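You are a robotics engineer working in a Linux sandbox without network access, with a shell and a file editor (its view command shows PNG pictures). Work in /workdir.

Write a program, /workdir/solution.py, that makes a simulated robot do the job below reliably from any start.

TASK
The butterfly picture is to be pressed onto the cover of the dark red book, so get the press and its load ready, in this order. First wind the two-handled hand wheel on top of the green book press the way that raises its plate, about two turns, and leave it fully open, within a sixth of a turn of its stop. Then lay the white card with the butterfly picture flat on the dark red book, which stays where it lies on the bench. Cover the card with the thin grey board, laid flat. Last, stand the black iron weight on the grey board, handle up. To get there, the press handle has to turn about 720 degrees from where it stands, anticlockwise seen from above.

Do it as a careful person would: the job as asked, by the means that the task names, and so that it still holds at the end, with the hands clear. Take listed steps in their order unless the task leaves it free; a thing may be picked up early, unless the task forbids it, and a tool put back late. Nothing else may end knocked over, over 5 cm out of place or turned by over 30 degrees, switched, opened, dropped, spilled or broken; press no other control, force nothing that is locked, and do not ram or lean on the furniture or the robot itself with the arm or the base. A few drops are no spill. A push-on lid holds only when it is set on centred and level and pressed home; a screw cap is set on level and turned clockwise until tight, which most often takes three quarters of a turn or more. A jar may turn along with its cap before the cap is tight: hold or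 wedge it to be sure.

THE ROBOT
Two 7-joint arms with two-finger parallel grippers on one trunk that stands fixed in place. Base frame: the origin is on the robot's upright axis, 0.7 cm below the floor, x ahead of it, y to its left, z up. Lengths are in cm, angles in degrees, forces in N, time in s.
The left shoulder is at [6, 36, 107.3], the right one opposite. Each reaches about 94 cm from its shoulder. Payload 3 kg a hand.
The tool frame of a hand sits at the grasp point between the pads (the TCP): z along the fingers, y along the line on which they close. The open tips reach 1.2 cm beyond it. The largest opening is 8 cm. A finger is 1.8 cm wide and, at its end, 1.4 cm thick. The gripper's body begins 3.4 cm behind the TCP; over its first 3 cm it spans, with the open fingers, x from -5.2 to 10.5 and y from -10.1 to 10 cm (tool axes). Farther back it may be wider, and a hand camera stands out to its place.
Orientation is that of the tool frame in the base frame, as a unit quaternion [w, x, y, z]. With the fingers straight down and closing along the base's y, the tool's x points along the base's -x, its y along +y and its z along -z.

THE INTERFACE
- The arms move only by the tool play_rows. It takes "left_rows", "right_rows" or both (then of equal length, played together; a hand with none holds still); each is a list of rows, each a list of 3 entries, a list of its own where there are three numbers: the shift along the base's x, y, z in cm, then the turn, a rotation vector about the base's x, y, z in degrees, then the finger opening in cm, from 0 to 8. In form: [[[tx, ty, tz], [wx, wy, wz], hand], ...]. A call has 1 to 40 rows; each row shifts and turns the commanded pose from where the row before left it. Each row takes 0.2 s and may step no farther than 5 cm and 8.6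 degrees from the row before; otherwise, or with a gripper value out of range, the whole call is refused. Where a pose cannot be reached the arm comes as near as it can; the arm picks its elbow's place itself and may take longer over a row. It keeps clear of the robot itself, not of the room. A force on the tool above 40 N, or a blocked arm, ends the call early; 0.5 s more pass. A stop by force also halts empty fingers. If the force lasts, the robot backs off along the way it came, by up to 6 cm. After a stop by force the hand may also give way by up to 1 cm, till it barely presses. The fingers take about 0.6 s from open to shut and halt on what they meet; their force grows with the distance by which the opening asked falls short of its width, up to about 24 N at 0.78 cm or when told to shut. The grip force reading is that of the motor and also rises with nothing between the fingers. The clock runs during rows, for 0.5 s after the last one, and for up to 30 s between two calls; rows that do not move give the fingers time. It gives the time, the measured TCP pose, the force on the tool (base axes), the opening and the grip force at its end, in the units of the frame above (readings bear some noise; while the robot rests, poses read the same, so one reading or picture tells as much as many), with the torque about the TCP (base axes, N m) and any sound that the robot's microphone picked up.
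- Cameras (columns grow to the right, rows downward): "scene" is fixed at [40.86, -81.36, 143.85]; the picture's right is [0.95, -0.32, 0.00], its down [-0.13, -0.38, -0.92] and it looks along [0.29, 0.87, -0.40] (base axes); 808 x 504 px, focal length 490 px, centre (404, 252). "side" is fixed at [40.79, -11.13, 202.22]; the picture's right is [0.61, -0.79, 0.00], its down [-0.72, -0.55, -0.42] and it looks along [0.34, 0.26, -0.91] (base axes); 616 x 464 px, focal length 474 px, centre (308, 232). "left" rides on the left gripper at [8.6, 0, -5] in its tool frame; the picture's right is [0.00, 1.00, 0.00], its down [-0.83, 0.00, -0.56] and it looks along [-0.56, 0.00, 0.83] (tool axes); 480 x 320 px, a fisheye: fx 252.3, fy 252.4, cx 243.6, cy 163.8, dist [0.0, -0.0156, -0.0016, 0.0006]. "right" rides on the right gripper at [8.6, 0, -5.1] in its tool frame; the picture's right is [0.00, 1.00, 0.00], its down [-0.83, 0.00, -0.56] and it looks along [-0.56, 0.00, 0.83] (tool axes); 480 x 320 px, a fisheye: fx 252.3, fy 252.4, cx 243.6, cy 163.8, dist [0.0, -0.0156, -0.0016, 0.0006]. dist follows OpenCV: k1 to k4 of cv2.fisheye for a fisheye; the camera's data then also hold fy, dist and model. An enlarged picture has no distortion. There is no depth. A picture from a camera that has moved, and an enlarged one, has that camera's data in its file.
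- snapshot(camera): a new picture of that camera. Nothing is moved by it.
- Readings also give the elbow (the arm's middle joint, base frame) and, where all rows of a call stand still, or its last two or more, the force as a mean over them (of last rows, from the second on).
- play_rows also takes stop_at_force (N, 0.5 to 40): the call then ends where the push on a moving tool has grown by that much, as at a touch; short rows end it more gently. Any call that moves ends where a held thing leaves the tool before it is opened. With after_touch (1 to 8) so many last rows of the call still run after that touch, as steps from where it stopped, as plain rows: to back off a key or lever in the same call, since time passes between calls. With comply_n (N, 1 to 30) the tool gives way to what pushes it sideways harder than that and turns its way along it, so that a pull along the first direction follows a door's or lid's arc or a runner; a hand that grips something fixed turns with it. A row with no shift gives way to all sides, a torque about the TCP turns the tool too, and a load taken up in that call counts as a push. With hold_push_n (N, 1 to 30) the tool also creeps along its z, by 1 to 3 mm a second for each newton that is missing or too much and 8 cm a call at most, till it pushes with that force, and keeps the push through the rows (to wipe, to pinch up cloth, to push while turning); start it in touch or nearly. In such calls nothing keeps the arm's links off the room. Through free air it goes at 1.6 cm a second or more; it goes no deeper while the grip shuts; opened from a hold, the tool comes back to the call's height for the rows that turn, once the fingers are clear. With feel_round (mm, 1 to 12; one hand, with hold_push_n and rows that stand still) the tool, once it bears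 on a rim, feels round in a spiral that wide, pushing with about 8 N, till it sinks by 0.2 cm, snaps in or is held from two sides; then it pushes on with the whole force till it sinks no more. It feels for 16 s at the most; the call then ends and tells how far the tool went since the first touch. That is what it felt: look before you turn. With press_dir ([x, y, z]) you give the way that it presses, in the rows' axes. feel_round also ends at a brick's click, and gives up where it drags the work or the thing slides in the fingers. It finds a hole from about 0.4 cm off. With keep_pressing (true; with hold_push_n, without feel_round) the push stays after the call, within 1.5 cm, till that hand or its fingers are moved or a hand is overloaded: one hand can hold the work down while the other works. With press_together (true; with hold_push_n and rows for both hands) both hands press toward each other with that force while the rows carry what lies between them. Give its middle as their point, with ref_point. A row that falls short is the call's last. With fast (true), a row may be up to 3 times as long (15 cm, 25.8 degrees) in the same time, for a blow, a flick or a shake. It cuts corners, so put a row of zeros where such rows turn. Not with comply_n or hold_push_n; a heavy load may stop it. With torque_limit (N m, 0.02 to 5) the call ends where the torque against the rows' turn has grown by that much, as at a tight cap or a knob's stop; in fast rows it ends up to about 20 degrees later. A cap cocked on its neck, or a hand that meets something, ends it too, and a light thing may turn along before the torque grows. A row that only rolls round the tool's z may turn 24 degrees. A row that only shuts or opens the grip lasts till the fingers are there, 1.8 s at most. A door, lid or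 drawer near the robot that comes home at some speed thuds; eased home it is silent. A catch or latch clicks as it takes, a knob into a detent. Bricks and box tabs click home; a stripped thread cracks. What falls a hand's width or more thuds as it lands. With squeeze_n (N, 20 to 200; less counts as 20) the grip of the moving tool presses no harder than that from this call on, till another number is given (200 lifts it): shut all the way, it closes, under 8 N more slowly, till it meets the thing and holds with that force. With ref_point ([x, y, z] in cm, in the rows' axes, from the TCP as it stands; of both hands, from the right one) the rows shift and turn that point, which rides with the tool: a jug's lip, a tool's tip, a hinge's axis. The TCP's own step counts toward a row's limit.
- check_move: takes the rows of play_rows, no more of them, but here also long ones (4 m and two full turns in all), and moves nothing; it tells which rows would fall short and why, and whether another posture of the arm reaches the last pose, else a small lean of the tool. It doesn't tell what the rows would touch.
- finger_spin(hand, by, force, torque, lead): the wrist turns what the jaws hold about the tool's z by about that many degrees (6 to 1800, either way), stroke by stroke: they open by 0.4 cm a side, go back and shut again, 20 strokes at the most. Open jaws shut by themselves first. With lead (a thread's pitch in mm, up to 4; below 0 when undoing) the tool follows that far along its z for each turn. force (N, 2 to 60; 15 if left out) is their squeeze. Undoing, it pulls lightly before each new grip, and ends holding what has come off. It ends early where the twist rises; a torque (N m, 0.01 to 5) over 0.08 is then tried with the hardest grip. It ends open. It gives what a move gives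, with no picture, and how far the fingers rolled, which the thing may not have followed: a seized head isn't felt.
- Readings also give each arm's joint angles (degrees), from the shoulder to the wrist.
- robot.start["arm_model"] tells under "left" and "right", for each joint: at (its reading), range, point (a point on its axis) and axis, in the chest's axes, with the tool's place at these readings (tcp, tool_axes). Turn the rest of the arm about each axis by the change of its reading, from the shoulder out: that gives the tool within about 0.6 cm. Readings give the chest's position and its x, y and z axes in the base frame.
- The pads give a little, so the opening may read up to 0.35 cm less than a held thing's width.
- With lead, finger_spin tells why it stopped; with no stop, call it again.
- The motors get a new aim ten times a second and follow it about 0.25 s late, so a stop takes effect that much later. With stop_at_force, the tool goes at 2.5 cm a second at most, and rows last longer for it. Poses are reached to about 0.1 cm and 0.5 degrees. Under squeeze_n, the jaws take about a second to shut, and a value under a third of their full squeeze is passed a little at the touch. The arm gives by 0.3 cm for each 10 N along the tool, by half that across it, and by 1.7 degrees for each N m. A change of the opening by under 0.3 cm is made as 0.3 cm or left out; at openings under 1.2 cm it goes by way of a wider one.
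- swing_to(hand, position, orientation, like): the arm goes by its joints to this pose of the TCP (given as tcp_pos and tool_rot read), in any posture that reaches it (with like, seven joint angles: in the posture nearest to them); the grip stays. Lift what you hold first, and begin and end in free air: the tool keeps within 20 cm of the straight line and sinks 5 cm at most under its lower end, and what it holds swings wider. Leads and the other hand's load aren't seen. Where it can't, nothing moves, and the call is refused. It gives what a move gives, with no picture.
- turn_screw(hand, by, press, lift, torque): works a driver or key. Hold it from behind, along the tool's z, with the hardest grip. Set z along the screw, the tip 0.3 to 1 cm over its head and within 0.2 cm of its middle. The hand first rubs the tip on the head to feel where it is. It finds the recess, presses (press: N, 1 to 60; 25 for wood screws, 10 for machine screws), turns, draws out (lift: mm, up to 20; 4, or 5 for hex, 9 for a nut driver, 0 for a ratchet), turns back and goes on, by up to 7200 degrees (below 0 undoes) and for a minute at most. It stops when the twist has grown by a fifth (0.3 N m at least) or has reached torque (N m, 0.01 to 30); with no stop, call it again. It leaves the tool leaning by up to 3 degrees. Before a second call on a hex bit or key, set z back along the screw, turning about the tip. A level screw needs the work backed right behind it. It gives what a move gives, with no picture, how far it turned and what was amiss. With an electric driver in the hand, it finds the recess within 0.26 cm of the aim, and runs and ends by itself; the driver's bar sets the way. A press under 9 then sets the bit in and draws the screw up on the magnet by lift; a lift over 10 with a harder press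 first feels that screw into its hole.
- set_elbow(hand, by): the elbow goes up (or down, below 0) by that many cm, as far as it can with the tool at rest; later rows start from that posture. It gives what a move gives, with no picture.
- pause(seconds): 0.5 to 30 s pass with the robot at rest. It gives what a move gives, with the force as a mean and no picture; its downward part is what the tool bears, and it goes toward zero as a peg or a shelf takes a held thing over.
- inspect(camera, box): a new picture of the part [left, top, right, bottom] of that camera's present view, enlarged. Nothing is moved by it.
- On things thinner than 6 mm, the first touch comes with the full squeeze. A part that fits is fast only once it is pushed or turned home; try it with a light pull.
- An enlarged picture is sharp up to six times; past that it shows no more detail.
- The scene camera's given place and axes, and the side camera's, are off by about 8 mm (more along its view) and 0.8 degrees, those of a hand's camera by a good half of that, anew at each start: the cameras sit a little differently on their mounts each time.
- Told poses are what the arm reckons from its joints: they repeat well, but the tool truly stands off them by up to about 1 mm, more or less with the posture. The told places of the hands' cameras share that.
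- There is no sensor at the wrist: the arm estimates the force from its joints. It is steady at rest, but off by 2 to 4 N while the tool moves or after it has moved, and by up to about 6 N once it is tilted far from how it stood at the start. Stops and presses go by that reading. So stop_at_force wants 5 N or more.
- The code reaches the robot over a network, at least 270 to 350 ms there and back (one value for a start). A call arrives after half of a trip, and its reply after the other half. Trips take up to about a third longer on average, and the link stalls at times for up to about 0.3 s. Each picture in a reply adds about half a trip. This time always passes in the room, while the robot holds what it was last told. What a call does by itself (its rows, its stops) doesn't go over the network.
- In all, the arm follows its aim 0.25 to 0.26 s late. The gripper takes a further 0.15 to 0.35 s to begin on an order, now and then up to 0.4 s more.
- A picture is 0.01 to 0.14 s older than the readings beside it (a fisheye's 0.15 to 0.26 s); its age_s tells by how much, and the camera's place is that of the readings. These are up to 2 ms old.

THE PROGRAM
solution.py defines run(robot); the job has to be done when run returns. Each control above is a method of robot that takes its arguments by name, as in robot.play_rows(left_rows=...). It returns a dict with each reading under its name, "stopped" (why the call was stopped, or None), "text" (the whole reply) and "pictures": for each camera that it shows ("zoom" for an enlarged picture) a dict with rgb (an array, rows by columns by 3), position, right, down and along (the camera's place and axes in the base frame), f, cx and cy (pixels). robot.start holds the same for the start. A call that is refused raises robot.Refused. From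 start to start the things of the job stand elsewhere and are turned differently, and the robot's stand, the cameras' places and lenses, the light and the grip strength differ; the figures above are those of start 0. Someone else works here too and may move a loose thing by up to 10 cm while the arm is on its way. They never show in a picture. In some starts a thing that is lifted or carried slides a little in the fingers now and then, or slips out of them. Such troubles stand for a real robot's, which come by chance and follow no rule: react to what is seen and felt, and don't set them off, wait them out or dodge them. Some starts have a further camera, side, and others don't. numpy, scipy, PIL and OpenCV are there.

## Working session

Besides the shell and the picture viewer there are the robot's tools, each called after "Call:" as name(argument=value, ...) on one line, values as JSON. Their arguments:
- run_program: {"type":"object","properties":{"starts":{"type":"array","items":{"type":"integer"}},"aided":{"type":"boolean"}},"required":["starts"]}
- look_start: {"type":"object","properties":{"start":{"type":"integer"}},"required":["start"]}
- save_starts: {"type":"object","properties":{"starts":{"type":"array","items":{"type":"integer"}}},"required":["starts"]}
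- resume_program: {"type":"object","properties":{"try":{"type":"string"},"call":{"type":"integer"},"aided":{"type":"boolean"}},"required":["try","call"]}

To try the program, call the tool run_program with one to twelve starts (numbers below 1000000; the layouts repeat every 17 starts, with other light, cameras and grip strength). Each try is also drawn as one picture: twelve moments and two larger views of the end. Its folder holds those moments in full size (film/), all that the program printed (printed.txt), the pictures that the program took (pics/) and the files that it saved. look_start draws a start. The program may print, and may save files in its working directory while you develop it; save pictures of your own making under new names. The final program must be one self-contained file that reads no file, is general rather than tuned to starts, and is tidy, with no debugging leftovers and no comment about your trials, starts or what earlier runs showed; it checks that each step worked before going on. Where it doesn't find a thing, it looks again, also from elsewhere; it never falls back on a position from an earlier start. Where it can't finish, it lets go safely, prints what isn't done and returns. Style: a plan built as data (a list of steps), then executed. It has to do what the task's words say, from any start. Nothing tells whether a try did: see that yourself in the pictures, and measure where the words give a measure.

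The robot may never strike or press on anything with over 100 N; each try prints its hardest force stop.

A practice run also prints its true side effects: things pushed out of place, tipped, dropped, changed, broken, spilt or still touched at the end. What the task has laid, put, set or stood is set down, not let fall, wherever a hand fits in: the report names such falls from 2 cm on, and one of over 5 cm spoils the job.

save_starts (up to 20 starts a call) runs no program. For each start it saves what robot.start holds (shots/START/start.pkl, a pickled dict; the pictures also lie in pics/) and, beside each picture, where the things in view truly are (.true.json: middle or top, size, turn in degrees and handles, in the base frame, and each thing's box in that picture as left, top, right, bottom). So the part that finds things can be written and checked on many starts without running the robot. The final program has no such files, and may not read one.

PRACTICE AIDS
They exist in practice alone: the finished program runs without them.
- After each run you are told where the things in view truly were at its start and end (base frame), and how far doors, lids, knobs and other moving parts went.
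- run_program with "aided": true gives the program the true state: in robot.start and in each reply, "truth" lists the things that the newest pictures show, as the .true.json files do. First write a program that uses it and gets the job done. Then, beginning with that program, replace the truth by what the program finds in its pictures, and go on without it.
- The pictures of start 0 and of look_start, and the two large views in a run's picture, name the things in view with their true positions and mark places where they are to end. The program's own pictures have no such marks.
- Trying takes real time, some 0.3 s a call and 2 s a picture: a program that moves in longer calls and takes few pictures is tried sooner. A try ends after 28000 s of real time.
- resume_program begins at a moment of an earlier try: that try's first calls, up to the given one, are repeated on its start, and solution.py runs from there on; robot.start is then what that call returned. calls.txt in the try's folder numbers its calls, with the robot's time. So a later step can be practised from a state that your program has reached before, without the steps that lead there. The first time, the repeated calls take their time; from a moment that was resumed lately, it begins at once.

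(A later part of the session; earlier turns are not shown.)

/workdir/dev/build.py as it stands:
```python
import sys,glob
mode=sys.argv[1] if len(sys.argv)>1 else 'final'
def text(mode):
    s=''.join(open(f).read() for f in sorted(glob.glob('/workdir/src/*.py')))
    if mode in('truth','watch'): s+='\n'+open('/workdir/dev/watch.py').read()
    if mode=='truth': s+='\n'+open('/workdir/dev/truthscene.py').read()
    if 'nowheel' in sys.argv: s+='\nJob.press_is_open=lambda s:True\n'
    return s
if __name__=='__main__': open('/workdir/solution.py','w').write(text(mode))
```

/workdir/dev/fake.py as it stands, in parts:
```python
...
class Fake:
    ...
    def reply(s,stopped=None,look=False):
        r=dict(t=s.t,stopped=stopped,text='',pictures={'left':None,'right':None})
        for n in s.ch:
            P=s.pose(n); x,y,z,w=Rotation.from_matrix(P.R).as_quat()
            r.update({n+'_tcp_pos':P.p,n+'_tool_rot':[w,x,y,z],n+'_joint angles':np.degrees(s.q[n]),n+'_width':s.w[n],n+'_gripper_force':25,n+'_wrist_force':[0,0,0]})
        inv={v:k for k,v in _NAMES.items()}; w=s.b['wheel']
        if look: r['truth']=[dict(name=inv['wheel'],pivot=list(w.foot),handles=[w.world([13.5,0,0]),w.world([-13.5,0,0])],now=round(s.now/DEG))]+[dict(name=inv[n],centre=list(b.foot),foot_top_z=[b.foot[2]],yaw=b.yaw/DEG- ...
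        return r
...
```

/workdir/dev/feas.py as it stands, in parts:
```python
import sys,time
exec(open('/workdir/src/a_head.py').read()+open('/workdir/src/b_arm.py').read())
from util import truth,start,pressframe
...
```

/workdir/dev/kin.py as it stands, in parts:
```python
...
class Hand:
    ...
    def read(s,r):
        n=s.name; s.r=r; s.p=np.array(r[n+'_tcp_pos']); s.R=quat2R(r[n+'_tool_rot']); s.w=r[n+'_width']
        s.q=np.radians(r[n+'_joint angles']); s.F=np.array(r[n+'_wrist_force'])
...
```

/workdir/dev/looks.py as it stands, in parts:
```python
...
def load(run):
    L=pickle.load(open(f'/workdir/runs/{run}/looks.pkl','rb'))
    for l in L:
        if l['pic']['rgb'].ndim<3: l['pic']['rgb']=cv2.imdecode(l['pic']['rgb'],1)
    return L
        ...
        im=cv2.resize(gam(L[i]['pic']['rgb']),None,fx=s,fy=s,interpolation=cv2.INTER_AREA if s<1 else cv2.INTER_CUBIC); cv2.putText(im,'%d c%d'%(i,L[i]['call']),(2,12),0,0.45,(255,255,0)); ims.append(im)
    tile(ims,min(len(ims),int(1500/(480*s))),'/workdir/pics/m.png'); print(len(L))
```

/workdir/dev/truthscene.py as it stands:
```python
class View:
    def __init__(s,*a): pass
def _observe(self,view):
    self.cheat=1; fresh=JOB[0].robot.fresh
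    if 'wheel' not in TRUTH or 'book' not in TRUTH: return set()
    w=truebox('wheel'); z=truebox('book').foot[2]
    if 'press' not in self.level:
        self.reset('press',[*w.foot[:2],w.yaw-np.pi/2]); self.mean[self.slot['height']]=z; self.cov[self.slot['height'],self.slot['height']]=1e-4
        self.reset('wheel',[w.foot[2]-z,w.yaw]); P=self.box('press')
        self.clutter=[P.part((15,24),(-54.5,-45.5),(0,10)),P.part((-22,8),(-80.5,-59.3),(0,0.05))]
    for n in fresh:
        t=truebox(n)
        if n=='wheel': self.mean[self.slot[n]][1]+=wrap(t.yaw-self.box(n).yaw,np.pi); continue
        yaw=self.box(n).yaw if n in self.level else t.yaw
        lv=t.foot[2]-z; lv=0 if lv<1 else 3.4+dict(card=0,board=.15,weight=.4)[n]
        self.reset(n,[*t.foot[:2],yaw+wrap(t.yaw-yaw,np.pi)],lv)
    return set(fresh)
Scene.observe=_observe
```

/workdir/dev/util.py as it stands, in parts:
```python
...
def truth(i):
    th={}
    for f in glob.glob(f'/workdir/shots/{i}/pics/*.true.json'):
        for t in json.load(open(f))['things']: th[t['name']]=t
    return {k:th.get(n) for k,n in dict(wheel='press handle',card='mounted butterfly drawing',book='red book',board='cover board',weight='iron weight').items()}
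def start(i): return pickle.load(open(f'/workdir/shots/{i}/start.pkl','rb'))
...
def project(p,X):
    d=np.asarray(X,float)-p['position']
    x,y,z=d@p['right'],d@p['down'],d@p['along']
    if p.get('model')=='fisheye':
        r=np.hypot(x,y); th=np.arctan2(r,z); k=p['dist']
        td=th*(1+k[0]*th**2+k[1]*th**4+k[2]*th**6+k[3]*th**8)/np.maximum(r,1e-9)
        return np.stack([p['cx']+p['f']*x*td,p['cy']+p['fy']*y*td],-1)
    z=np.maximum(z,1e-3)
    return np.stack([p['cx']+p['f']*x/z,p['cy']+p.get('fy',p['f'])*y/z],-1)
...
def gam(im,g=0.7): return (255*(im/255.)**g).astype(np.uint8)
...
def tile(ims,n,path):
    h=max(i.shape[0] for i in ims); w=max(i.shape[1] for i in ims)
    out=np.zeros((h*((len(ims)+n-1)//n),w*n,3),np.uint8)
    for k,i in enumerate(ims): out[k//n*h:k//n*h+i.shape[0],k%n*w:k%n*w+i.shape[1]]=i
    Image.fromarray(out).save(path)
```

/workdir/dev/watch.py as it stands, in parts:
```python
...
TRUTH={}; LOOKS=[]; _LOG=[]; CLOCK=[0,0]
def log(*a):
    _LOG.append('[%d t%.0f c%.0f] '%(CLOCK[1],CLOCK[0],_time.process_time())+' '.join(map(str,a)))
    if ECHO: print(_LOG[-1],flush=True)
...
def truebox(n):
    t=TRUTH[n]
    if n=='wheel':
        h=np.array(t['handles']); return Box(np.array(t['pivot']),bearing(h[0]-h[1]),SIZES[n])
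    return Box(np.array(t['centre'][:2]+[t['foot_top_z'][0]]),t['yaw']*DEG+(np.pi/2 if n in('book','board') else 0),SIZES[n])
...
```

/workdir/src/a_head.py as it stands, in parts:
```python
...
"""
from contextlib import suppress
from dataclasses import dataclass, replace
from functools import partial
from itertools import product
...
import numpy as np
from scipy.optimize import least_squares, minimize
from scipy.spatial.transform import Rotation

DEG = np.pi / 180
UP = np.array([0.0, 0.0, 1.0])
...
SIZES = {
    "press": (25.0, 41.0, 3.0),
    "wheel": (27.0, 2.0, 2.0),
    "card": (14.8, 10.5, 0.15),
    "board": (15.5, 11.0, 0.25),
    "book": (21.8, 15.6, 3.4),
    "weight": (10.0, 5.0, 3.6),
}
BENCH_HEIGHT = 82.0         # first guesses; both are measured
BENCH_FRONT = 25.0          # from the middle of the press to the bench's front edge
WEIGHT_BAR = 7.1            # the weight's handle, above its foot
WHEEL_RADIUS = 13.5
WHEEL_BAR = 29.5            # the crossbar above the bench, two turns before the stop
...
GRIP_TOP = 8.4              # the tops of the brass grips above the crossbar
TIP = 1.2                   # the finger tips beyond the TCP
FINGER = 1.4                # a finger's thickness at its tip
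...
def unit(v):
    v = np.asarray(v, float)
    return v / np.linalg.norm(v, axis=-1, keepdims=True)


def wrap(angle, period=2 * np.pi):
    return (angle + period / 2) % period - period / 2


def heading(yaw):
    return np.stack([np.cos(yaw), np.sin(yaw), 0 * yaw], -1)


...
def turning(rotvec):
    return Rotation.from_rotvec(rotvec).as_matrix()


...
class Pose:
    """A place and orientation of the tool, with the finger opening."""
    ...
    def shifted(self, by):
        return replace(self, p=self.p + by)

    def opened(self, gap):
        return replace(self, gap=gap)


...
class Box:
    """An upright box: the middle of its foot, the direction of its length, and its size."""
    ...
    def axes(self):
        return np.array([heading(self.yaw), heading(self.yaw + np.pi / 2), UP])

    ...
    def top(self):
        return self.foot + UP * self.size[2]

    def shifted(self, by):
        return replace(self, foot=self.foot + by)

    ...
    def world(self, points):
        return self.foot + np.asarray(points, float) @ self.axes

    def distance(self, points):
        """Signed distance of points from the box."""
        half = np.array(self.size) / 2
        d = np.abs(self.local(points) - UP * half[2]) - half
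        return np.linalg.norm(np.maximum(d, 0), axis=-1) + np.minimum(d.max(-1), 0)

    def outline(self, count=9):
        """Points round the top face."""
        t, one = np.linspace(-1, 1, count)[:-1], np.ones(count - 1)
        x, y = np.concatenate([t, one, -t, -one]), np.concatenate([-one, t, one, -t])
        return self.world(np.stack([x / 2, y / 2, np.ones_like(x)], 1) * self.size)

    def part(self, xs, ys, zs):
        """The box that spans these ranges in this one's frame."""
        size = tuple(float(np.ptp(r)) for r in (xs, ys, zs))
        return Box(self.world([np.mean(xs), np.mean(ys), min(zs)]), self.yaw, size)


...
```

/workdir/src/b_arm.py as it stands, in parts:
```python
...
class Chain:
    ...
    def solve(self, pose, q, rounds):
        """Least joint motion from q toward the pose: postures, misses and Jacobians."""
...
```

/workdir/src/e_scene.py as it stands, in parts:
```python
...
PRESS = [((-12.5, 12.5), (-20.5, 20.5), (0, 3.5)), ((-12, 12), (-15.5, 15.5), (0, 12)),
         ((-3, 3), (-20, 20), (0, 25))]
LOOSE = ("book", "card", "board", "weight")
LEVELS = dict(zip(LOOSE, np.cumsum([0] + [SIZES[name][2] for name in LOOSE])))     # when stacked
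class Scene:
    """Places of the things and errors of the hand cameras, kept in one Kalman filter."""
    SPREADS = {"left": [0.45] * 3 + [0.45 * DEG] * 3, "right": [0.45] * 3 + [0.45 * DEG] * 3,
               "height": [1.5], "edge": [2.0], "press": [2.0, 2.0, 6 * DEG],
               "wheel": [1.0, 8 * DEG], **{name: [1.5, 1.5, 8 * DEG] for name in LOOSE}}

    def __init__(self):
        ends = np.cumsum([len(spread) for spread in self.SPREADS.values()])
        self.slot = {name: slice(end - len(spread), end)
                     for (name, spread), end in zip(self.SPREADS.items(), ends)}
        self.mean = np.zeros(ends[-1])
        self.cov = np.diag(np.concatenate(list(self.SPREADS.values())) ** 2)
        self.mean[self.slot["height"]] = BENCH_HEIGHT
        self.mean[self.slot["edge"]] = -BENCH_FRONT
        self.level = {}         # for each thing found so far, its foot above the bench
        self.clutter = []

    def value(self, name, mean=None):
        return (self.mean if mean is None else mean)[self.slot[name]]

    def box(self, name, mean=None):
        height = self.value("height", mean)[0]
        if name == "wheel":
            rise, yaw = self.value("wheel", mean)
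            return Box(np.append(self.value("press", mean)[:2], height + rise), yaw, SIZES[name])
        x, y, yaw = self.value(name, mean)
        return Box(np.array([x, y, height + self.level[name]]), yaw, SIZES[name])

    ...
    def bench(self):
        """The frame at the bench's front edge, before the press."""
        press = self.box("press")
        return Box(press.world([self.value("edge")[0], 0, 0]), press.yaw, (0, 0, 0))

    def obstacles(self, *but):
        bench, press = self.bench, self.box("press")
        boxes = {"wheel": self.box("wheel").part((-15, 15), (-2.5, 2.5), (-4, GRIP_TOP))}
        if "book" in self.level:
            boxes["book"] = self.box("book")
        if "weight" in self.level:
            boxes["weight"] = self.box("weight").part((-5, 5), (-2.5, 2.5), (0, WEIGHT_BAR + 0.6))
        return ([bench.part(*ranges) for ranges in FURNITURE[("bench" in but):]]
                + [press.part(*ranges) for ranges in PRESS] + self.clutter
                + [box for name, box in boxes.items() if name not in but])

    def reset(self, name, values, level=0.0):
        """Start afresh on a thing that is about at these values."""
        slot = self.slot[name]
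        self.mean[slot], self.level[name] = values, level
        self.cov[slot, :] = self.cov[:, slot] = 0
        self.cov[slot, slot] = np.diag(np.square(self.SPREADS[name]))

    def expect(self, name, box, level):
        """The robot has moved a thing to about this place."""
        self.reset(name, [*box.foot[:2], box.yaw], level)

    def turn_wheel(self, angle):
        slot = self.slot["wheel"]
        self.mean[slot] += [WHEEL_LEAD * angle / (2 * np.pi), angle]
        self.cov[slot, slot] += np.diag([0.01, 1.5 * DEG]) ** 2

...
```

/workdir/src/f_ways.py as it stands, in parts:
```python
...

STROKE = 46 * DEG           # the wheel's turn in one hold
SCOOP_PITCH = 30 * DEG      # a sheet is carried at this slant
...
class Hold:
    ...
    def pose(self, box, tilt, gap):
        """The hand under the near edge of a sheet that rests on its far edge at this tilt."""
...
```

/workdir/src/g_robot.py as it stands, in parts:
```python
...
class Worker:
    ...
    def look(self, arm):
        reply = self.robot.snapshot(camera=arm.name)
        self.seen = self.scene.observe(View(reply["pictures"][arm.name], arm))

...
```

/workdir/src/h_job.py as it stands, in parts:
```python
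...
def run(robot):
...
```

```bash
cd /workdir && python - <<'E'
import re
s=open('src/e_scene.py').read()
s=s.replace('''               "height": [1.5], "edge": [2.0], "press": [2.0, 2.0, 6 * DEG],
''','''               "shake": [0.05] * 3 + [0.08 * DEG] * 3,
               "height": [1.5], "edge": [1.0], "press": [2.0, 2.0, 6 * DEG],
''')
s=s.replace('''        self.clutter = []
''','''        self.clutter = {}       # other things on the bench
        self.wood = {}          # the bench's colour in each camera
''')
s=s.replace('''        x, y, yaw = self.value(name, mean)
''','''        if name == "edge":
            press = self.box("press", mean)
            return Box(press.world([self.value(name, mean)[0], 0, 0]), press.yaw, (0, 0, 0))
        x, y, yaw = self.value(name, mean)
''')
s=s.replace('''        press = self.box("press")
        return Box(press.world([self.value("edge")[0], 0, 0]), press.yaw, (0, 0, 0))
''','''        return self.box("edge")
''')
s=s.replace("+ self.clutter\n","+ list(self.clutter.values())\n")
s=s.replace('''    def value(self, name, mean=None):''','''    def copy(self):
        twin = copy(self)
        twin.mean, twin.cov, twin.level = self.mean.copy(), self.cov.copy(), dict(self.level)
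        return twin

    def value(self, name, mean=None):''')
open('src/e_scene.py','w').write(s)
s=open('src/a_head.py').read()
s=s.replace("from contextlib import suppress\n","from contextlib import suppress\nfrom copy import copy\n").replace("from scipy.optimize import least_squares, minimize\n","")
s=s.replace('''    def outline(self, count=9):''','''    def hides(self, points, eye):
        """Whether the box stands between each point and the eye."""
        half = np.array(self.size) / 2
        a, b = (self.local(p) - UP * half[2] for p in (points, eye))
        near, far = ((side * half - a) / (b - a + 1e-9) for side in (-1, 1))
        enter, leave = np.minimum(near, far).max(-1), np.maximum(near, far).min(-1)
        return (enter < leave) & (leave > 0) & (enter < 1)

    def outline(self, count=9):''')
s=s.replace('''    "weight": (10.0, 5.0, 3.6),
''','''    "weight": (10.0, 5.0, 3.6),
    "pen pot": (8.0, 8.0, 10.0),
    "endpaper": (30.0, 21.0, 0.05),
''')
open('src/a_head.py','w').write(s)
s=open('src/g_robot.py').read()
s=s.replace('self.scene.observe(View(reply["pictures"][arm.name], arm))','Sight(self.scene, arm, reply["pictures"][arm.name]).observe()')
open('src/g_robot.py','w').write(s)
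s=open('src/f_ways.py').read()
s=s.replace('STROKE = 46','STROKE = 31'); open('src/f_ways.py','w').write(s)
s=open('dev/truthscene.py').read()
s=s.replace('''class View:
    def __init__(s,*a): pass
def _observe(self,view):''','''class Sight:
    def __init__(s,scene,*a): s.scene=scene
    def observe(s): return _observe(s.scene)
def _observe(self):''').replace('Scene.observe=_observe\n','').replace("self.clutter=[P.part((15,24),(-54.5,-45.5),(0,10)),P.part((-22,8),(-80.5,-59.3),(0,0.05))]","self.clutter={'pen pot':P.part((15,24),(-54.5,-45.5),(0,10)),'endpaper':P.part((-22,8),(-80.5,-59.3),(0,0.05))}")
open('dev/truthscene.py','w').write(s)
E
cat > src/e_sight.py <<'E'


# ---------------------------------------------------------------- sight

# By how much a thing's lightness, warmth and redness differ from those of the bench's wood.
COLOURS = {
    "edge": ((-1.6, 0.45), (-0.18, 0.3), (-0.2, 0.2)),
    "press": ((-9, -0.45), (-9, -0.22), (-9, -0.08)),
    "wheel": ((-2.0, 0.7), (0.28, 9), (-9, -0.12)),
    "book": ((-9, 0.5), (-0.6, 9), (0.33, 9)),
    "card": ((-0.3, 9), (-9, -0.3), (-0.25, 0.4)),
    "board": ((-1.6, 0.75), (-0.78, -0.24), (-0.08, 0.4)),
    "weight": ((-9, -0.3), (-9, -0.15), (-0.08, 0.42)),
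    "pen pot": ((-9, -0.5), (-9, -0.1), (-0.08, 0.42)),
    "endpaper": ((0.45, 9), (-0.7, -0.1), (-0.25, 0.2)),
}
RIMS = {"book": 0.3}        # how far the top's colour reaches down the sides, if not to the foot
LABEL = ((-6.8, 6.8), (-5.4, 5.4))      # where the book's pale label may be
PROFILE = np.arange(-48.0, 49.0)        # pixels across an edge, from the inside out


def tints(rgb):
    """Lightness, warmth and redness, on a logarithmic scale."""
    return np.log(rgb + 4) @ np.array([[1 / 3] * 3, [1, 0, -1], [1, -2, 1]], np.float32).T


def sample(image, pixels):
    flat = pixels.reshape(len(pixels), -1, 2).astype(np.float32)
    return cv2.remap(image, flat, None, cv2.INTER_LINEAR).reshape(pixels.shape[:-1] + image.shape[2:])


def contour(name, box, eye):
    """Points where a thing's colour ends as the eye sees it, each with the edge's direction.

    Both are in the thing's frame; seen from the eye, the edge runs anticlockwise.
    """
    eye, rows = box.local(eye), []
    if name == "edge":
        rows = [([0, y, 0], [0, -1, 0]) for y in np.arange(-60, 20, 2.0)]
    elif name == "wheel":
        for grip in np.outer([-1, 1], [WHEEL_RADIUS, 0, 0]):
            away = unit((grip - eye) * [1, 1, 0])
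            left = np.cross(UP, away)
            rows += [(grip + UP * height + side * 1.2 * left, -side * UP)
                     for side in (-1, 1) for height in np.linspace(4.5, 7.0, 5)]
            rows += [(grip + UP * GRIP_TOP + 0.5 * away + x * left, left) for x in (-0.1, 0, 0.1)]
    else:
        for quarter in range(4):
            out, along = heading(np.array([quarter, quarter + 1]) * np.pi / 2)
            depth, length = box.size[quarter % 2] / 2, box.size[1 - quarter % 2] / 2
            z = box.size[2] - RIMS.get(name, box.size[2]) * (eye @ out > depth)
            rows += [(out * depth + along * length * t + UP * z, along)
                     for t in np.linspace(-0.87, 0.87, 12)]
    return np.array(rows, float).transpose(1, 0, 2)


class View:
    """A picture from a hand's fisheye camera."""

    def __init__(self, scene, arm, picture):
        self.scene, self.camera, self.picture = scene, arm.name, picture
        self.eye = np.array(picture["position"], float)
        self.axes = np.array([picture[key] for key in ("right", "down", "along")], float)
        self.rgb = cv2.GaussianBlur(picture["rgb"].astype(np.float32), (0, 0), 0.7)
        self.free = self.free_pixels(arm.pose.opened(arm.width))
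        if self.camera not in scene.wood:
            scene.wood[self.camera] = self.wood_tint()

    def free_pixels(self, pose):
        """1 where the picture shows the room, 0 on the fingers and beyond the lens's circle."""
        free = np.zeros(self.rgb.shape[:2], np.float32)
        cv2.circle(free, (int(self.picture["cx"]), int(self.picture["cy"])), int(self.picture["f"]), 1, -1)
        for side in (-1, 1):
            shape = [(x, side * (pose.gap / 2 + y), z) for x in (-1.2, 1.2)
                     for y, z in ((-0.2, TIP), (FINGER, TIP), (-0.2, -1.5), (4.0, -4.0), (0.5, -4.0))]
            hull = cv2.convexHull(self.pixels(pose.p + np.array(shape) @ pose.R.T).astype(np.int32))
            cv2.fillConvexPoly(free, hull, 0)
            cv2.polylines(free, [hull], True, 0, 30)
        return free

    def wood_tint(self):
        """The usual tint of what is warmer than most of the picture."""
        seen = tints(self.rgb[self.free > 0])
        light, warm, red = (seen - np.median(seen, axis=0)).T
        return np.median(seen[(abs(light) < 0.6) & (warm > 0.2) & (abs(red) < 0.35)], axis=0)

    def pixels(self, points, mean=None):
        """Where points appear, given the camera's errors."""
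        error = self.scene.value(self.camera, mean) + self.scene.value("shake", mean)
        d = ((points - self.eye) @ self.axes.T - error[:3]) @ turning(error[3:])
        r = np.hypot(d[..., :1], d[..., 1:2]) + 1e-9
        angle = np.minimum(np.arctan2(r, d[..., 2:]), 1.6)
        angle = angle * np.polyval([*self.picture["dist"][::-1], 1], angle ** 2)
        lens = self.picture
        return d[..., :2] / r * angle * [lens["f"], lens["fy"]] + [lens["cx"], lens["cy"]]

    def likeness(self, name, rgb):
        """From 0 to 1, how well colours suit a thing."""
        low, high = np.array(COLOURS[name]).T + self.scene.wood[self.camera]
        tint = tints(rgb)
        return np.clip(0.5 + np.minimum(tint - low, high - tint).min(-1) / 0.1, 0, 1)

    def shows(self, points, covers=()):
        shown = sample(self.free, self.pixels(points)) > 0.99
        for box in covers:
            shown[shown] = ~box.hides(points[shown], self.eye)
        return shown

    def edges(self, name, points, directions, mean, reach):
        """Near each point, where the thing's colour ends: the pixel, the edge's normal, if found."""
        at = self.pixels(points, mean)
        along = self.pixels(points + 0.3 * directions, mean) - at
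        normal = unit(along @ [[0, 1], [-1, 0]])
        grid = (at[:, None, None] + PROFILE[:, None, None] * normal[:, None, None]
                + np.linspace(-1, 1, 5)[:, None] * along[:, None, None])
        rgb, free = sample(self.rgb, grid).mean(2), sample(self.free, grid).min(2) > 0.99

        def ahead(values, by):
            return np.roll(values, -by, axis=1)

        rise = np.linalg.norm(ahead(rgb, 1) - ahead(rgb, -1), axis=2)
        contrast = np.linalg.norm(np.log((ahead(rgb, 2) + 4) / (ahead(rgb, -2) + 4)), axis=2)
        own = self.likeness(name, rgb) > 0.5
        limit = reach * self.picture["f"] / np.linalg.norm(points - self.eye, axis=1, keepdims=True)
        good = ((rise >= ahead(rise, -1)) & (rise > ahead(rise, 1)) & (contrast > 0.16)
                & ahead(own, -3) & (~ahead(own, 3) | (name in ("card", "board")))
                & ahead(free, -3) & ahead(free, 3) & (np.abs(PROFILE) < np.minimum(limit + 1.5, 44)))
        rows, first = np.arange(len(at)), good.argmax(1)
        a, b, c = (rise[rows, first + k] for k in (-1, 0, 1))
        offset = PROFILE[first] + np.clip((c - a) / (4 * b - 2 * a - 2 * c + 1e-6), -0.5, 0.5)
        return at + offset[:, None] * normal, normal, good.any(1)


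class Sight(View):
    """Finds the things in a picture and tells the scene where they are."""
    CELL = 0.5

    def observe(self):
        """Bring the scene up to date; gives the names of the things that were seen."""
        self.scene.reset("shake", 0.0)
        if not self.spot("press") and "press" not in self.scene.level:
            return set()
        seen = {name for name in ("book", "weight", "board", "card", "wheel", "edge") if self.spot(name)}
        for name in ("pen pot", "endpaper"):
            for _, values, _ in self.search(name, 0.0, 0.62)[:1]:
                foot = np.append(values[:2], self.scene.value("height"))
                self.scene.clutter[name] = Box(foot, values[2], SIZES[name])
        return seen

    def covers(self, name, level):
        """What may hide a thing at this level."""
        scene = self.scene
        if "press" not in scene.level:
            return []
        press = scene.box("press")
        boxes = [press.part(*ranges) for ranges in PRESS[(name == "press"):]]
        for other in LOOSE:
            if other != name and other in scene.level:
                thick = SIZES[other][2] > 1 and not (other == "book" and level > 0)
                if thick or scene.level[other] > level or name in ("edge", "endpaper"):
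                    box = scene.box(other)
                    boxes.append(replace(box, size=np.add(box.size, [0.3, 0.3, 0])))
        if name == "card" and 0 < level < scene.level.get("board", 0):
            boxes.append(scene.box("book").part(*LABEL, (0, LEVELS["weight"])))
        return boxes

    def guesses(self, name):
        """Where a thing may be: values, level, and the share of its outline that must be found."""
        scene = self.scene
        if name == "edge" or name in scene.level:
            yield scene.value(name).copy(), scene.level.get(name, 0.0), 0.2
            if name in ("edge", "press") or not self.shows(scene.box(name).outline()).any():
                return
        if name == "wheel":
            yield self.wheel_guess(), 0.0, 0.6
            return
        levels = [0.0] + [LEVELS[name]] * ("book" in scene.level) if LEVELS.get(name) else [0.0]
        found = [guess for level in levels for guess in self.search(name, level, 0.3)]
        for _, values, level in sorted(found, key=lambda guess: -guess[0]):
            if name in scene.level:
                values[2] = scene.box(name).yaw + wrap(values[2] - scene.box(name).yaw, np.pi)
            yield values, level, 0.25 if name == "press" else 0.55

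    def wheel_guess(self):
        """The rise and bearing at which most brass lies on the two grips."""
        rise = self.scene.value("wheel")[0] if "wheel" in self.scene.level else WHEEL_BAR
        yaws = np.arange(180) * DEG
        grips = (self.scene.box("press").foot + WHEEL_RADIUS * heading(yaws[:, None, None] + [0, np.pi])
                 + np.outer(rise + np.arange(1, GRIP_TOP), UP)[:, None])
        brass = self.likeness("wheel", sample(self.rgb, self.pixels(grips)))
        return rise, yaws[brass.sum((1, 2)).argmax()]

    def search(self, name, level, least):
        """The best matches of a thing's shape in a view from above: score, values and level."""
        scene, size = self.scene, np.array(SIZES[name])
        if name == "press":
            frame, ranges = Box(UP * scene.value("height"), 0.0, size), ((20, 120), (-90, 110))
        else:
            frame, ranges = scene.bench, ((0, 55), (-95, 27))
        grid = np.stack(np.meshgrid(*(np.arange(*r, self.CELL) for r in ranges),
                                    level + min(size[2], 3.0), indexing="ij"), -1)[:, :, 0]
        points = frame.world(grid)
        shown = self.shows(points, self.covers(name, level))
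        evidence = (2 * self.likeness(name, sample(self.rgb, self.pixels(points))) - 1) * shown
        if np.sum(evidence > 0) * self.CELL ** 2 < 0.2 * size[0] * size[1]:
            return []
        span = np.arange(-1, 1.001, 1 / int(np.hypot(*size[:2] / 2 + 2) / self.CELL))
        cells = np.stack(np.meshgrid(span, span, 0, indexing="ij"), -1)[:, :, 0] * (len(span) // 2) * self.CELL
        yaws, scores = np.arange(-90, 90, 5) * DEG, []
        for yaw in yaws:
            local = Box(np.zeros(3), yaw, size).local(cells)
            outside = (np.abs(local) - size / 2)[..., :2].max(-1)
            rim = (outside > 0) & (outside < 2) & ((local[..., 0] < 0) | (name != "press"))
            kernel = 0.6 * (outside < 0) / np.sum(outside < 0) - 0.4 * rim / rim.sum()
            scores.append(cv2.filter2D(evidence.astype(np.float32), -1, kernel, borderType=cv2.BORDER_CONSTANT))
        best, turn = np.max(scores, axis=0), yaws[np.argmax(scores, axis=0)]
        if level:
            best[scene.box("book").distance(points * [1, 1, 0] + UP * scene.box("book").top[2]) > 0.01] = 0
        found = []
        while best.max() > least and len(found) < 3:
            peak = np.unravel_index(best.argmax(), best.shape)
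            found.append((best[peak], np.append(points[peak][:2], frame.yaw + turn[peak]), level))
            best[np.linalg.norm(points - points[peak], axis=-1) < size[1] / 2] = 0
        return found

    def spot(self, name):
        """Find a thing by its edges, where it was or else anywhere. True if it is seen."""
        scene = self.scene
        for values, level, share in self.guesses(name):
            trial = scene.copy()
            trial.reset(name, values, level)
            misses = self.trace(trial, name, share)
            if misses:
                mean, cov, surprise = absorb(scene, misses)
                if surprise > 30 or scene.level.get(name) != level:
                    mean, cov, _ = absorb(trial, misses)
                scene.mean, scene.cov, scene.level[name] = mean, cov, level
                return True
        return False

    def trace(self, scene, name, share):
        """Fit a thing's outline to the edges. Gives their misses as a function of the state."""
        def misses(state):
            off = self.pixels(scene.box(name, state).world(local), state) - pixel
            return (np.sum(off * normal, axis=1) * scale / np.hypot(0.15, 0.9 * scale))[found]

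        mean, covers = scene.mean, self.covers(name, scene.level[name])
        for reach in (1.3, 0.7, 0.35, 0.15):
            box = scene.box(name, mean)
            local, directions = contour(name, box, self.eye)
            points = box.world(local)
            scale = np.linalg.norm(points - self.eye, axis=1) / self.picture["f"]
            shown = self.shows(points, covers)
            pixel, normal, found = self.edges(name, points, directions @ box.axes, mean, reach)
            found &= shown
            if found.mean() < share / 2:
                return None
            mean = absorb(scene, misses, mean, robust=True)[0]
        box = scene.box(name, mean)
        due = found | shown & (scene.bench.local(points)[:, 0] > -0.5)
        self.note(name, box, points, shown, due, found, pixel, mean)
        if found.mean() < share or found.sum() < 0.6 * due.sum() and name != "press":
            return None
        return misses if name not in ("card", "board") or self.patterned(box, covers) != (name == "board") else None

    def note(self, *a):
        pass

    def patterned(self, box, covers):
        """Whether a sheet's face bears a picture, or None if too little of it is shown."""
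        face = box.world(np.array(list(product(*[np.linspace(-0.38, 0.38, 15)] * 2, [1]))) * box.size)
        face = face[self.shows(face, covers)]
        if len(face) < 60:
            return None
        warmth = tints(sample(self.rgb, self.pixels(face)))[:, 1]
        return bool(np.ptp(np.percentile(warmth, [10, 90])) > 0.28)


def absorb(scene, misses, state=None, robust=False):
    """The scene's mean and covariance after a measurement, and how unlikely that change was."""
    state = scene.mean if state is None else state
    for _ in range(2):
        miss = misses(state)
        slopes = np.array([misses(state + step) - miss for step in 1e-4 * np.eye(len(state))]).T / 1e-4
        miss, weight = miss + slopes @ (scene.mean - state), np.ones(len(miss))
        for _ in range(8 if robust else 1):
            spread = slopes @ scene.cov @ slopes.T + np.diag(1 / weight)
            pull = -slopes.T @ np.linalg.solve(spread, miss)
            weight = 1 / (1 + (2 * (miss + slopes @ scene.cov @ pull)) ** 2)
        state = scene.mean + scene.cov @ pull
    shared = slopes @ scene.cov
    return state, scene.cov - shared.T @ np.linalg.solve(spread, shared), pull @ scene.cov @ pull
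E
cat > dev/see.py <<'E'
# replay looks through the vision: see.py run [indices to draw]
import sys,time; A=sys.argv[1:]; sys.argv=['x']
from build import text
open('/tmp/sol.py','w').write(text('watch')); exec(compile(text('watch'),'/tmp/sol.py','exec'))
from util import tile,gam,start,truth; from looks import load
import types,os
if os.environ.get('X'): exec(os.environ['X'])
NOTES=[]
Sight.note=lambda s,*a:NOTES.append(a)
_abs=absorb; SUR=[]
def absorb(scene,misses,state=None,robust=False):
    r=_abs(scene,misses,state,robust)
    if not robust and scene is SC[0]: SUR.append((NOTES[-1][0],r[2]))
    return r
SC=[None]
def getlooks(run):
    if run.isdigit():
        s=start(int(run)); T={k:v for k,v in truth(int(run)).items() if v}; L=[]
        for n in('left','right'):
            w,x,y,z=s[n+'_tool_rot']; L.append(dict(pic=s['pictures'][n],name=n,pose=(np.array(s[n+'_tcp_pos']),Rotation.from_quat([x,y,z,w]).as_matrix(),8.0),truth=T,fresh=list(T),call=0))
        return L
    return load(run)
def replay(run,draw=(),verbose=True,zoom=1.5):
    sc=SC[0]=Scene(); ims=[]; prev={}; P=None; E=[]; rng=np.random.default_rng(1)
    for i,l in enumerate(getlooks(run)):
        TRUTH.clear(); TRUTH.update(l['truth'])
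        if 'state' in l and not os.environ.get('FREE'): sc.mean,sc.cov,sc.level=[copy(x) for x in l['state']]
        else:
          for n in l['fresh']:
            t=truebox(n)
            if n=='wheel':
                if n in prev and n in sc.level and abs(t.foot[2]-prev[n].foot[2])>0.05: sc.turn_wheel((t.foot[2]-prev[n].foot[2])*2*np.pi)
            elif n in prev and n in sc.level and (np.linalg.norm(t.foot-prev[n].foot)>0.1 or abs(wrap(t.yaw-prev[n].yaw))>0.02):
                b=t.shifted(rng.normal(size=3)*0.4); sc.expect(n,b,LEVELS[n] if t.foot[2]>truebox('book').foot[2]+1 else 0.0)
            prev[n]=t
        if P is None and 'wheel' in TRUTH and 'book' in TRUTH: w=truebox('wheel'); P=Box(np.append(w.foot[:2],truebox('book').foot[2]),w.yaw-np.pi/2,SIZES['press'])
        arm=types.SimpleNamespace(name=l['name'],pose=Pose(l['pose'][0],l['pose'][1],8),width=l['pose'][2])
        NOTES.clear(); SUR.clear(); t0=time.time(); v=Sight(sc,arm,l['pic']); seen=v.observe(); out=[]
        sur=dict(SUR); last={a[0]:a for a in NOTES}
        if 'press' in sur: seen=seen|{'press'}
        for n in('press','edge','wheel')+LOOSE:
            st='%d/%d'%(last[n][5].sum(),last[n][4].sum()) if n in last else ''
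            if n in seen:
                b=sc.box(n); t=P if n=='press' else truebox(n) if n in l['fresh'] else None
                if t is not None:
                    e=[*(b.foot-t.foot)@(P or sc.bench).axes.T,wrap(b.yaw-t.yaw,np.pi)/DEG]; E.append((i,n,*e,sur[n]))
                    out.append('%s %s[%.2f %.2f %s%.1f]'%(n[:3],st,e[0],e[1],'z%.2f '%e[2] if n=='wheel' else '',e[3])+('!%.0f'%sur[n] if sur[n]>15 else ''))
                else: out.append('%s %s'%(n[:3],st)+(' %.2f'%sc.value('edge')[0] if n=='edge' else ''))
            elif n in last: out.append('(%s %s)'%(n[:3].upper(),st))
            elif n in l['fresh'] and n!='wheel' and v.shows(truebox(n).outline()).mean()>0.5 and not(n=='card' and sc.level.get('board')): out.append('(%s)'%n.upper())
        if verbose: print(i,l['name'][0],'%.1fs'%(time.time()-t0),'z%.2f'%(sc.value('height')[0]-P.foot[2]) if P else '',*out)
        if i in draw:
            im=gam(l['pic']['rgb']).astype(np.float32); im[v.free<.5]*=[.7,.7,1]; im=cv2.resize(im.astype(np.uint8),None,fx=zoom,fy=zoom,interpolation=cv2.INTER_CUBIC)
            pt=lambda p:tuple(int(x) for x in ((p+.5)*zoom-.5)*8)
            for n,box,points,shown,due,found,pixel,mean in NOTES:
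                for p,s,f,q in zip(v.pixels(points,mean),shown,found,pixel):
                    cv2.circle(im,pt(q if f else p),10,(0,255,0) if f else (255,0,255) if s else (80,80,255),-1,cv2.LINE_AA,3)
            for b in sc.clutter.values():
                for z in(0,b.size[2]): cv2.polylines(im,[np.array([pt(p) for p in v.pixels(b.outline()-z*UP)])],True,(255,255,0),1,cv2.LINE_AA,3)
            cv2.putText(im,'%s %d'%(run,i),(2,12),0,0.45,(255,255,0)); ims.append(im)
    return sc,P,E,ims
if __name__=='__main__':
    sc,P,E,ims=replay(A[0],list(map(int,A[1:])),not os.environ.get('Q'))
    for c in('left','right'): print(c,sc.value(c)[:3],sc.value(c)[3:]/DEG)
    if ims: tile(ims,2,'/workdir/pics/m.png')
E
cd dev; export OMP_NUM_THREADS=1; python see.py 012_start0 0 4 7 8
```

```text
0 l 1.4s z-0.78 pre 23/45[0.82 0.46 -0.5]!1992 boo 48/48[0.26 -0.03 -0.8]!3326 car 48/48[0.32 0.42 -0.3]!2489 boa 48/48[-0.04 0.04 -0.7]!2556 wei 41/48[-0.03 -0.11 0.4]!3009
1 r 0.4s z-0.76 pre 11/16[0.79 0.60 0.8] boo 46/48[0.35 -0.13 -0.4] car 48/48[0.31 0.32 -0.1] boa 48/48[0.27 0.05 0.0] wei 43/48[0.32 -0.05 0.2]
2 r 0.3s z-0.48 edg 12/12 -25.62 boo 40/44[0.29 -0.01 -0.2] boa 48/48[0.25 0.13 0.0] wei 32/48[0.17 0.16 -0.4]
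3 r 0.4s z-0.48 (EDG 14/25) boo 34/48[0.08 -0.12 -0.5] car 31/33[0.09 0.27 0.0] boa 33/33[0.11 0.08 0.2] wei 32/48[0.08 0.11 -0.7]
4 r 0.4s z-0.50 (PRE 5/7) edg 24/24 -26.47 boo 47/48[0.09 -0.08 -0.2] car 48/48[0.07 0.23 0.1] boa 48/48[0.14 0.05 0.4] wei 29/48[0.08 0.11 -0.3]
5 l 0.4s z-0.30 pre 10/13[0.52 0.68 0.2] edg 18/25 -25.53 boo 43/46[0.06 -0.01 -0.1] car 39/40[-0.00 0.26 0.1] boa 23/27[0.13 0.07 0.3] wei 24/33[-0.73 -0.77 -5.0]!62
6 l 0.3s z-0.31 pre 22/25[0.57 0.69 0.2] edg 18/22 -25.60 boo 33/38[0.06 -0.09 -0.0] car 48/48[0.00 0.12 0.1]
7 l 0.4s z-0.27 pre 15/19[0.53 0.67 0.1] edg 23/23 -26.33 boo 45/48[0.06 -0.09 -0.1] car 48/48[0.00 0.11 0.1] boa 48/48[0.14 -0.06 0.3] wei 40/48[0.14 0.03 -0.1]!78
8 l 0.8s z-0.11 (WHE 13/26) boo 10/10[0.06 -0.09 -0.1] (BOA 23/32) wei 35/48[20.44 -37.06 -21.0]!8688
9 l 0.9s z-0.06 (WHE 13/26) boo 10/10[0.06 -0.09 -0.1] (BOA 16/42) (WEI 22/48)
10 l 0.5s z-0.00 (WHE 13/26) boo 10/10[0.07 -0.08 -0.1] wei 38/48[20.46 -37.08 -21.2]
11 l 0.5s z-0.01 (WHE 13/26) boo 10/10[0.07 -0.08 -0.1] boa 27/39[18.88 -20.01 22.8]!12871 wei 37/48[20.57 -37.30 -19.2]
12 l 0.3s z0.18 pre 15/19[0.51 0.69 0.0] (EDG 16/33) boo 32/35[0.06 -0.10 -0.1] car 48/48[-0.00 0.09 0.1] boa 21/26[18.50 -20.30 26.1]!17 (WEIGHT)
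13 l 0.3s z0.24 pre 12/17[0.49 0.69 -0.0] (EDG 15/32) boo 31/32[0.05 -0.10 -0.0] car 48/48[-0.01 0.08 0.1] boa 18/21[18.26 -20.24 25.7] (WEIGHT)
14 l 0.3s z0.21 pre 10/15[0.46 0.70 0.0] edg 8/8 -27.40 boo 24/26[0.07 -0.10 0.0] car 48/48[-0.17 0.05 0.1] boa 21/28[18.35 -20.18 25.4] (WEIGHT)
15 r 0.1s z0.17 (PRE 5/11) car 48/48[-0.20 0.08 0.2]
16 r 0.1s z0.08 boo 38/41[0.01 -0.08 0.0] car 48/48[0.05 -0.01 0.6]
17 r 0.8s z0.08 (PRE 8/13) boo 41/48[0.01 -0.07 0.1] car 48/48[0.10 -0.04 0.6] boa 48/48[0.19 -0.21 0.8]!22715 wei 41/48[0.34 -0.15 0.4]!16420
18 r 0.4s z0.10 pre 12/13[0.41 0.74 0.0] boo 41/42[0.01 -0.07 0.1] car 48/48[0.02 -0.06 0.5] boa 46/48[0.15 -0.23 0.8] wei 32/48[0.24 -0.03 0.9]
19 r 0.4s z0.11 pre 11/13[0.42 0.75 0.1] boo 43/48[0.01 -0.06 0.1] car 48/48[0.03 -0.04 0.5] boa 48/48[0.16 -0.23 0.8] wei 36/48[0.26 -0.04 0.9]
20 r 0.4s z0.14 pre 14/17[0.41 0.84 0.1]!21 boo 42/42[0.02 -0.07 0.2] car 48/48[0.01 -0.06 0.5] boa 44/48[0.16 -0.26 0.8] wei 38/48[0.30 -0.10 0.6]
21 r 0.4s z0.15 pre 13/14[0.42 0.84 0.1] boo 38/48[0.02 -0.06 0.2] car 48/48[0.03 -0.03 0.5] boa 48/48[0.15 -0.26 0.8] wei 34/48[0.27 -0.07 0.7]
22 r 0.4s z0.17 pre 14/18[0.42 0.90 0.1] boo 37/47[0.02 -0.07 0.2] car 43/48[0.14 -0.09 0.6] boa 44/48[0.16 -0.28 0.8] wei 31/48[0.26 -0.07 0.7]
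23 r 0.4s z0.17 boo 20/28[-0.02 -1.38 0.1]!75 car 42/43[0.11 -0.09 0.7] boa 48/48[0.14 -0.23 0.7] wei 36/48[0.27 -0.10 0.4]
24 r 0.4s z0.18 edg 12/19 -27.43 boo 17/20[0.03 -1.43 0.0] car 27/28[0.12 -0.08 0.6] boa 47/47[0.10 -0.25 0.2] wei 30/48[0.25 -0.09 0.3]
25 l 0.6s z0.05 (EDG 4/4) boa 48/48[0.08 -0.09 -0.2] (WEI 19/48)
26 l 0.6s z0.01 pre 11/13[0.48 0.92 0.0] boo 27/40[-0.02 0.16 0.2]!77 (CAR 23/34) boa 48/48[0.21 0.15 -0.1] wei 25/34[0.17 -0.05 0.1]!18
27 r 0.7s z0.03 pre 12/19[0.52 0.92 0.0] boo 30/34[-0.10 0.06 0.4] (CAR 21/48) boa 48/48[0.06 0.05 -0.1] wei 43/48[0.17 -0.07 0.1]
28 r 0.6s z0.02 pre 12/14[0.52 0.92 0.0] boo 35/41[-0.04 0.06 0.3] (CAR 22/47) boa 48/48[0.05 -0.00 -0.0] wei 35/48[0.17 -0.06 0.2]
29 r 0.6s z0.03 pre 11/14[0.49 0.93 0.0] boo 22/34[-0.03 0.07 0.4] (CAR 24/32) boa 42/42[0.03 0.01 -0.0] wei 35/48[0.13 -0.01 0.2]
30 r 0.7s z0.06 pre 12/17[0.45 0.97 0.0]!22 boo 36/41[0.08 -0.86 -0.3]!72 boa 24/26[0.02 0.01 -0.2] wei 31/48[-0.70 -5.42 -89.9]!101
left [ 0.28 -0.18 -0.06] [-0.27  0.16 -0.37]
right [ 0.36 -0.22 -0.6 ] [-0.64 -0.57  0.11]
```

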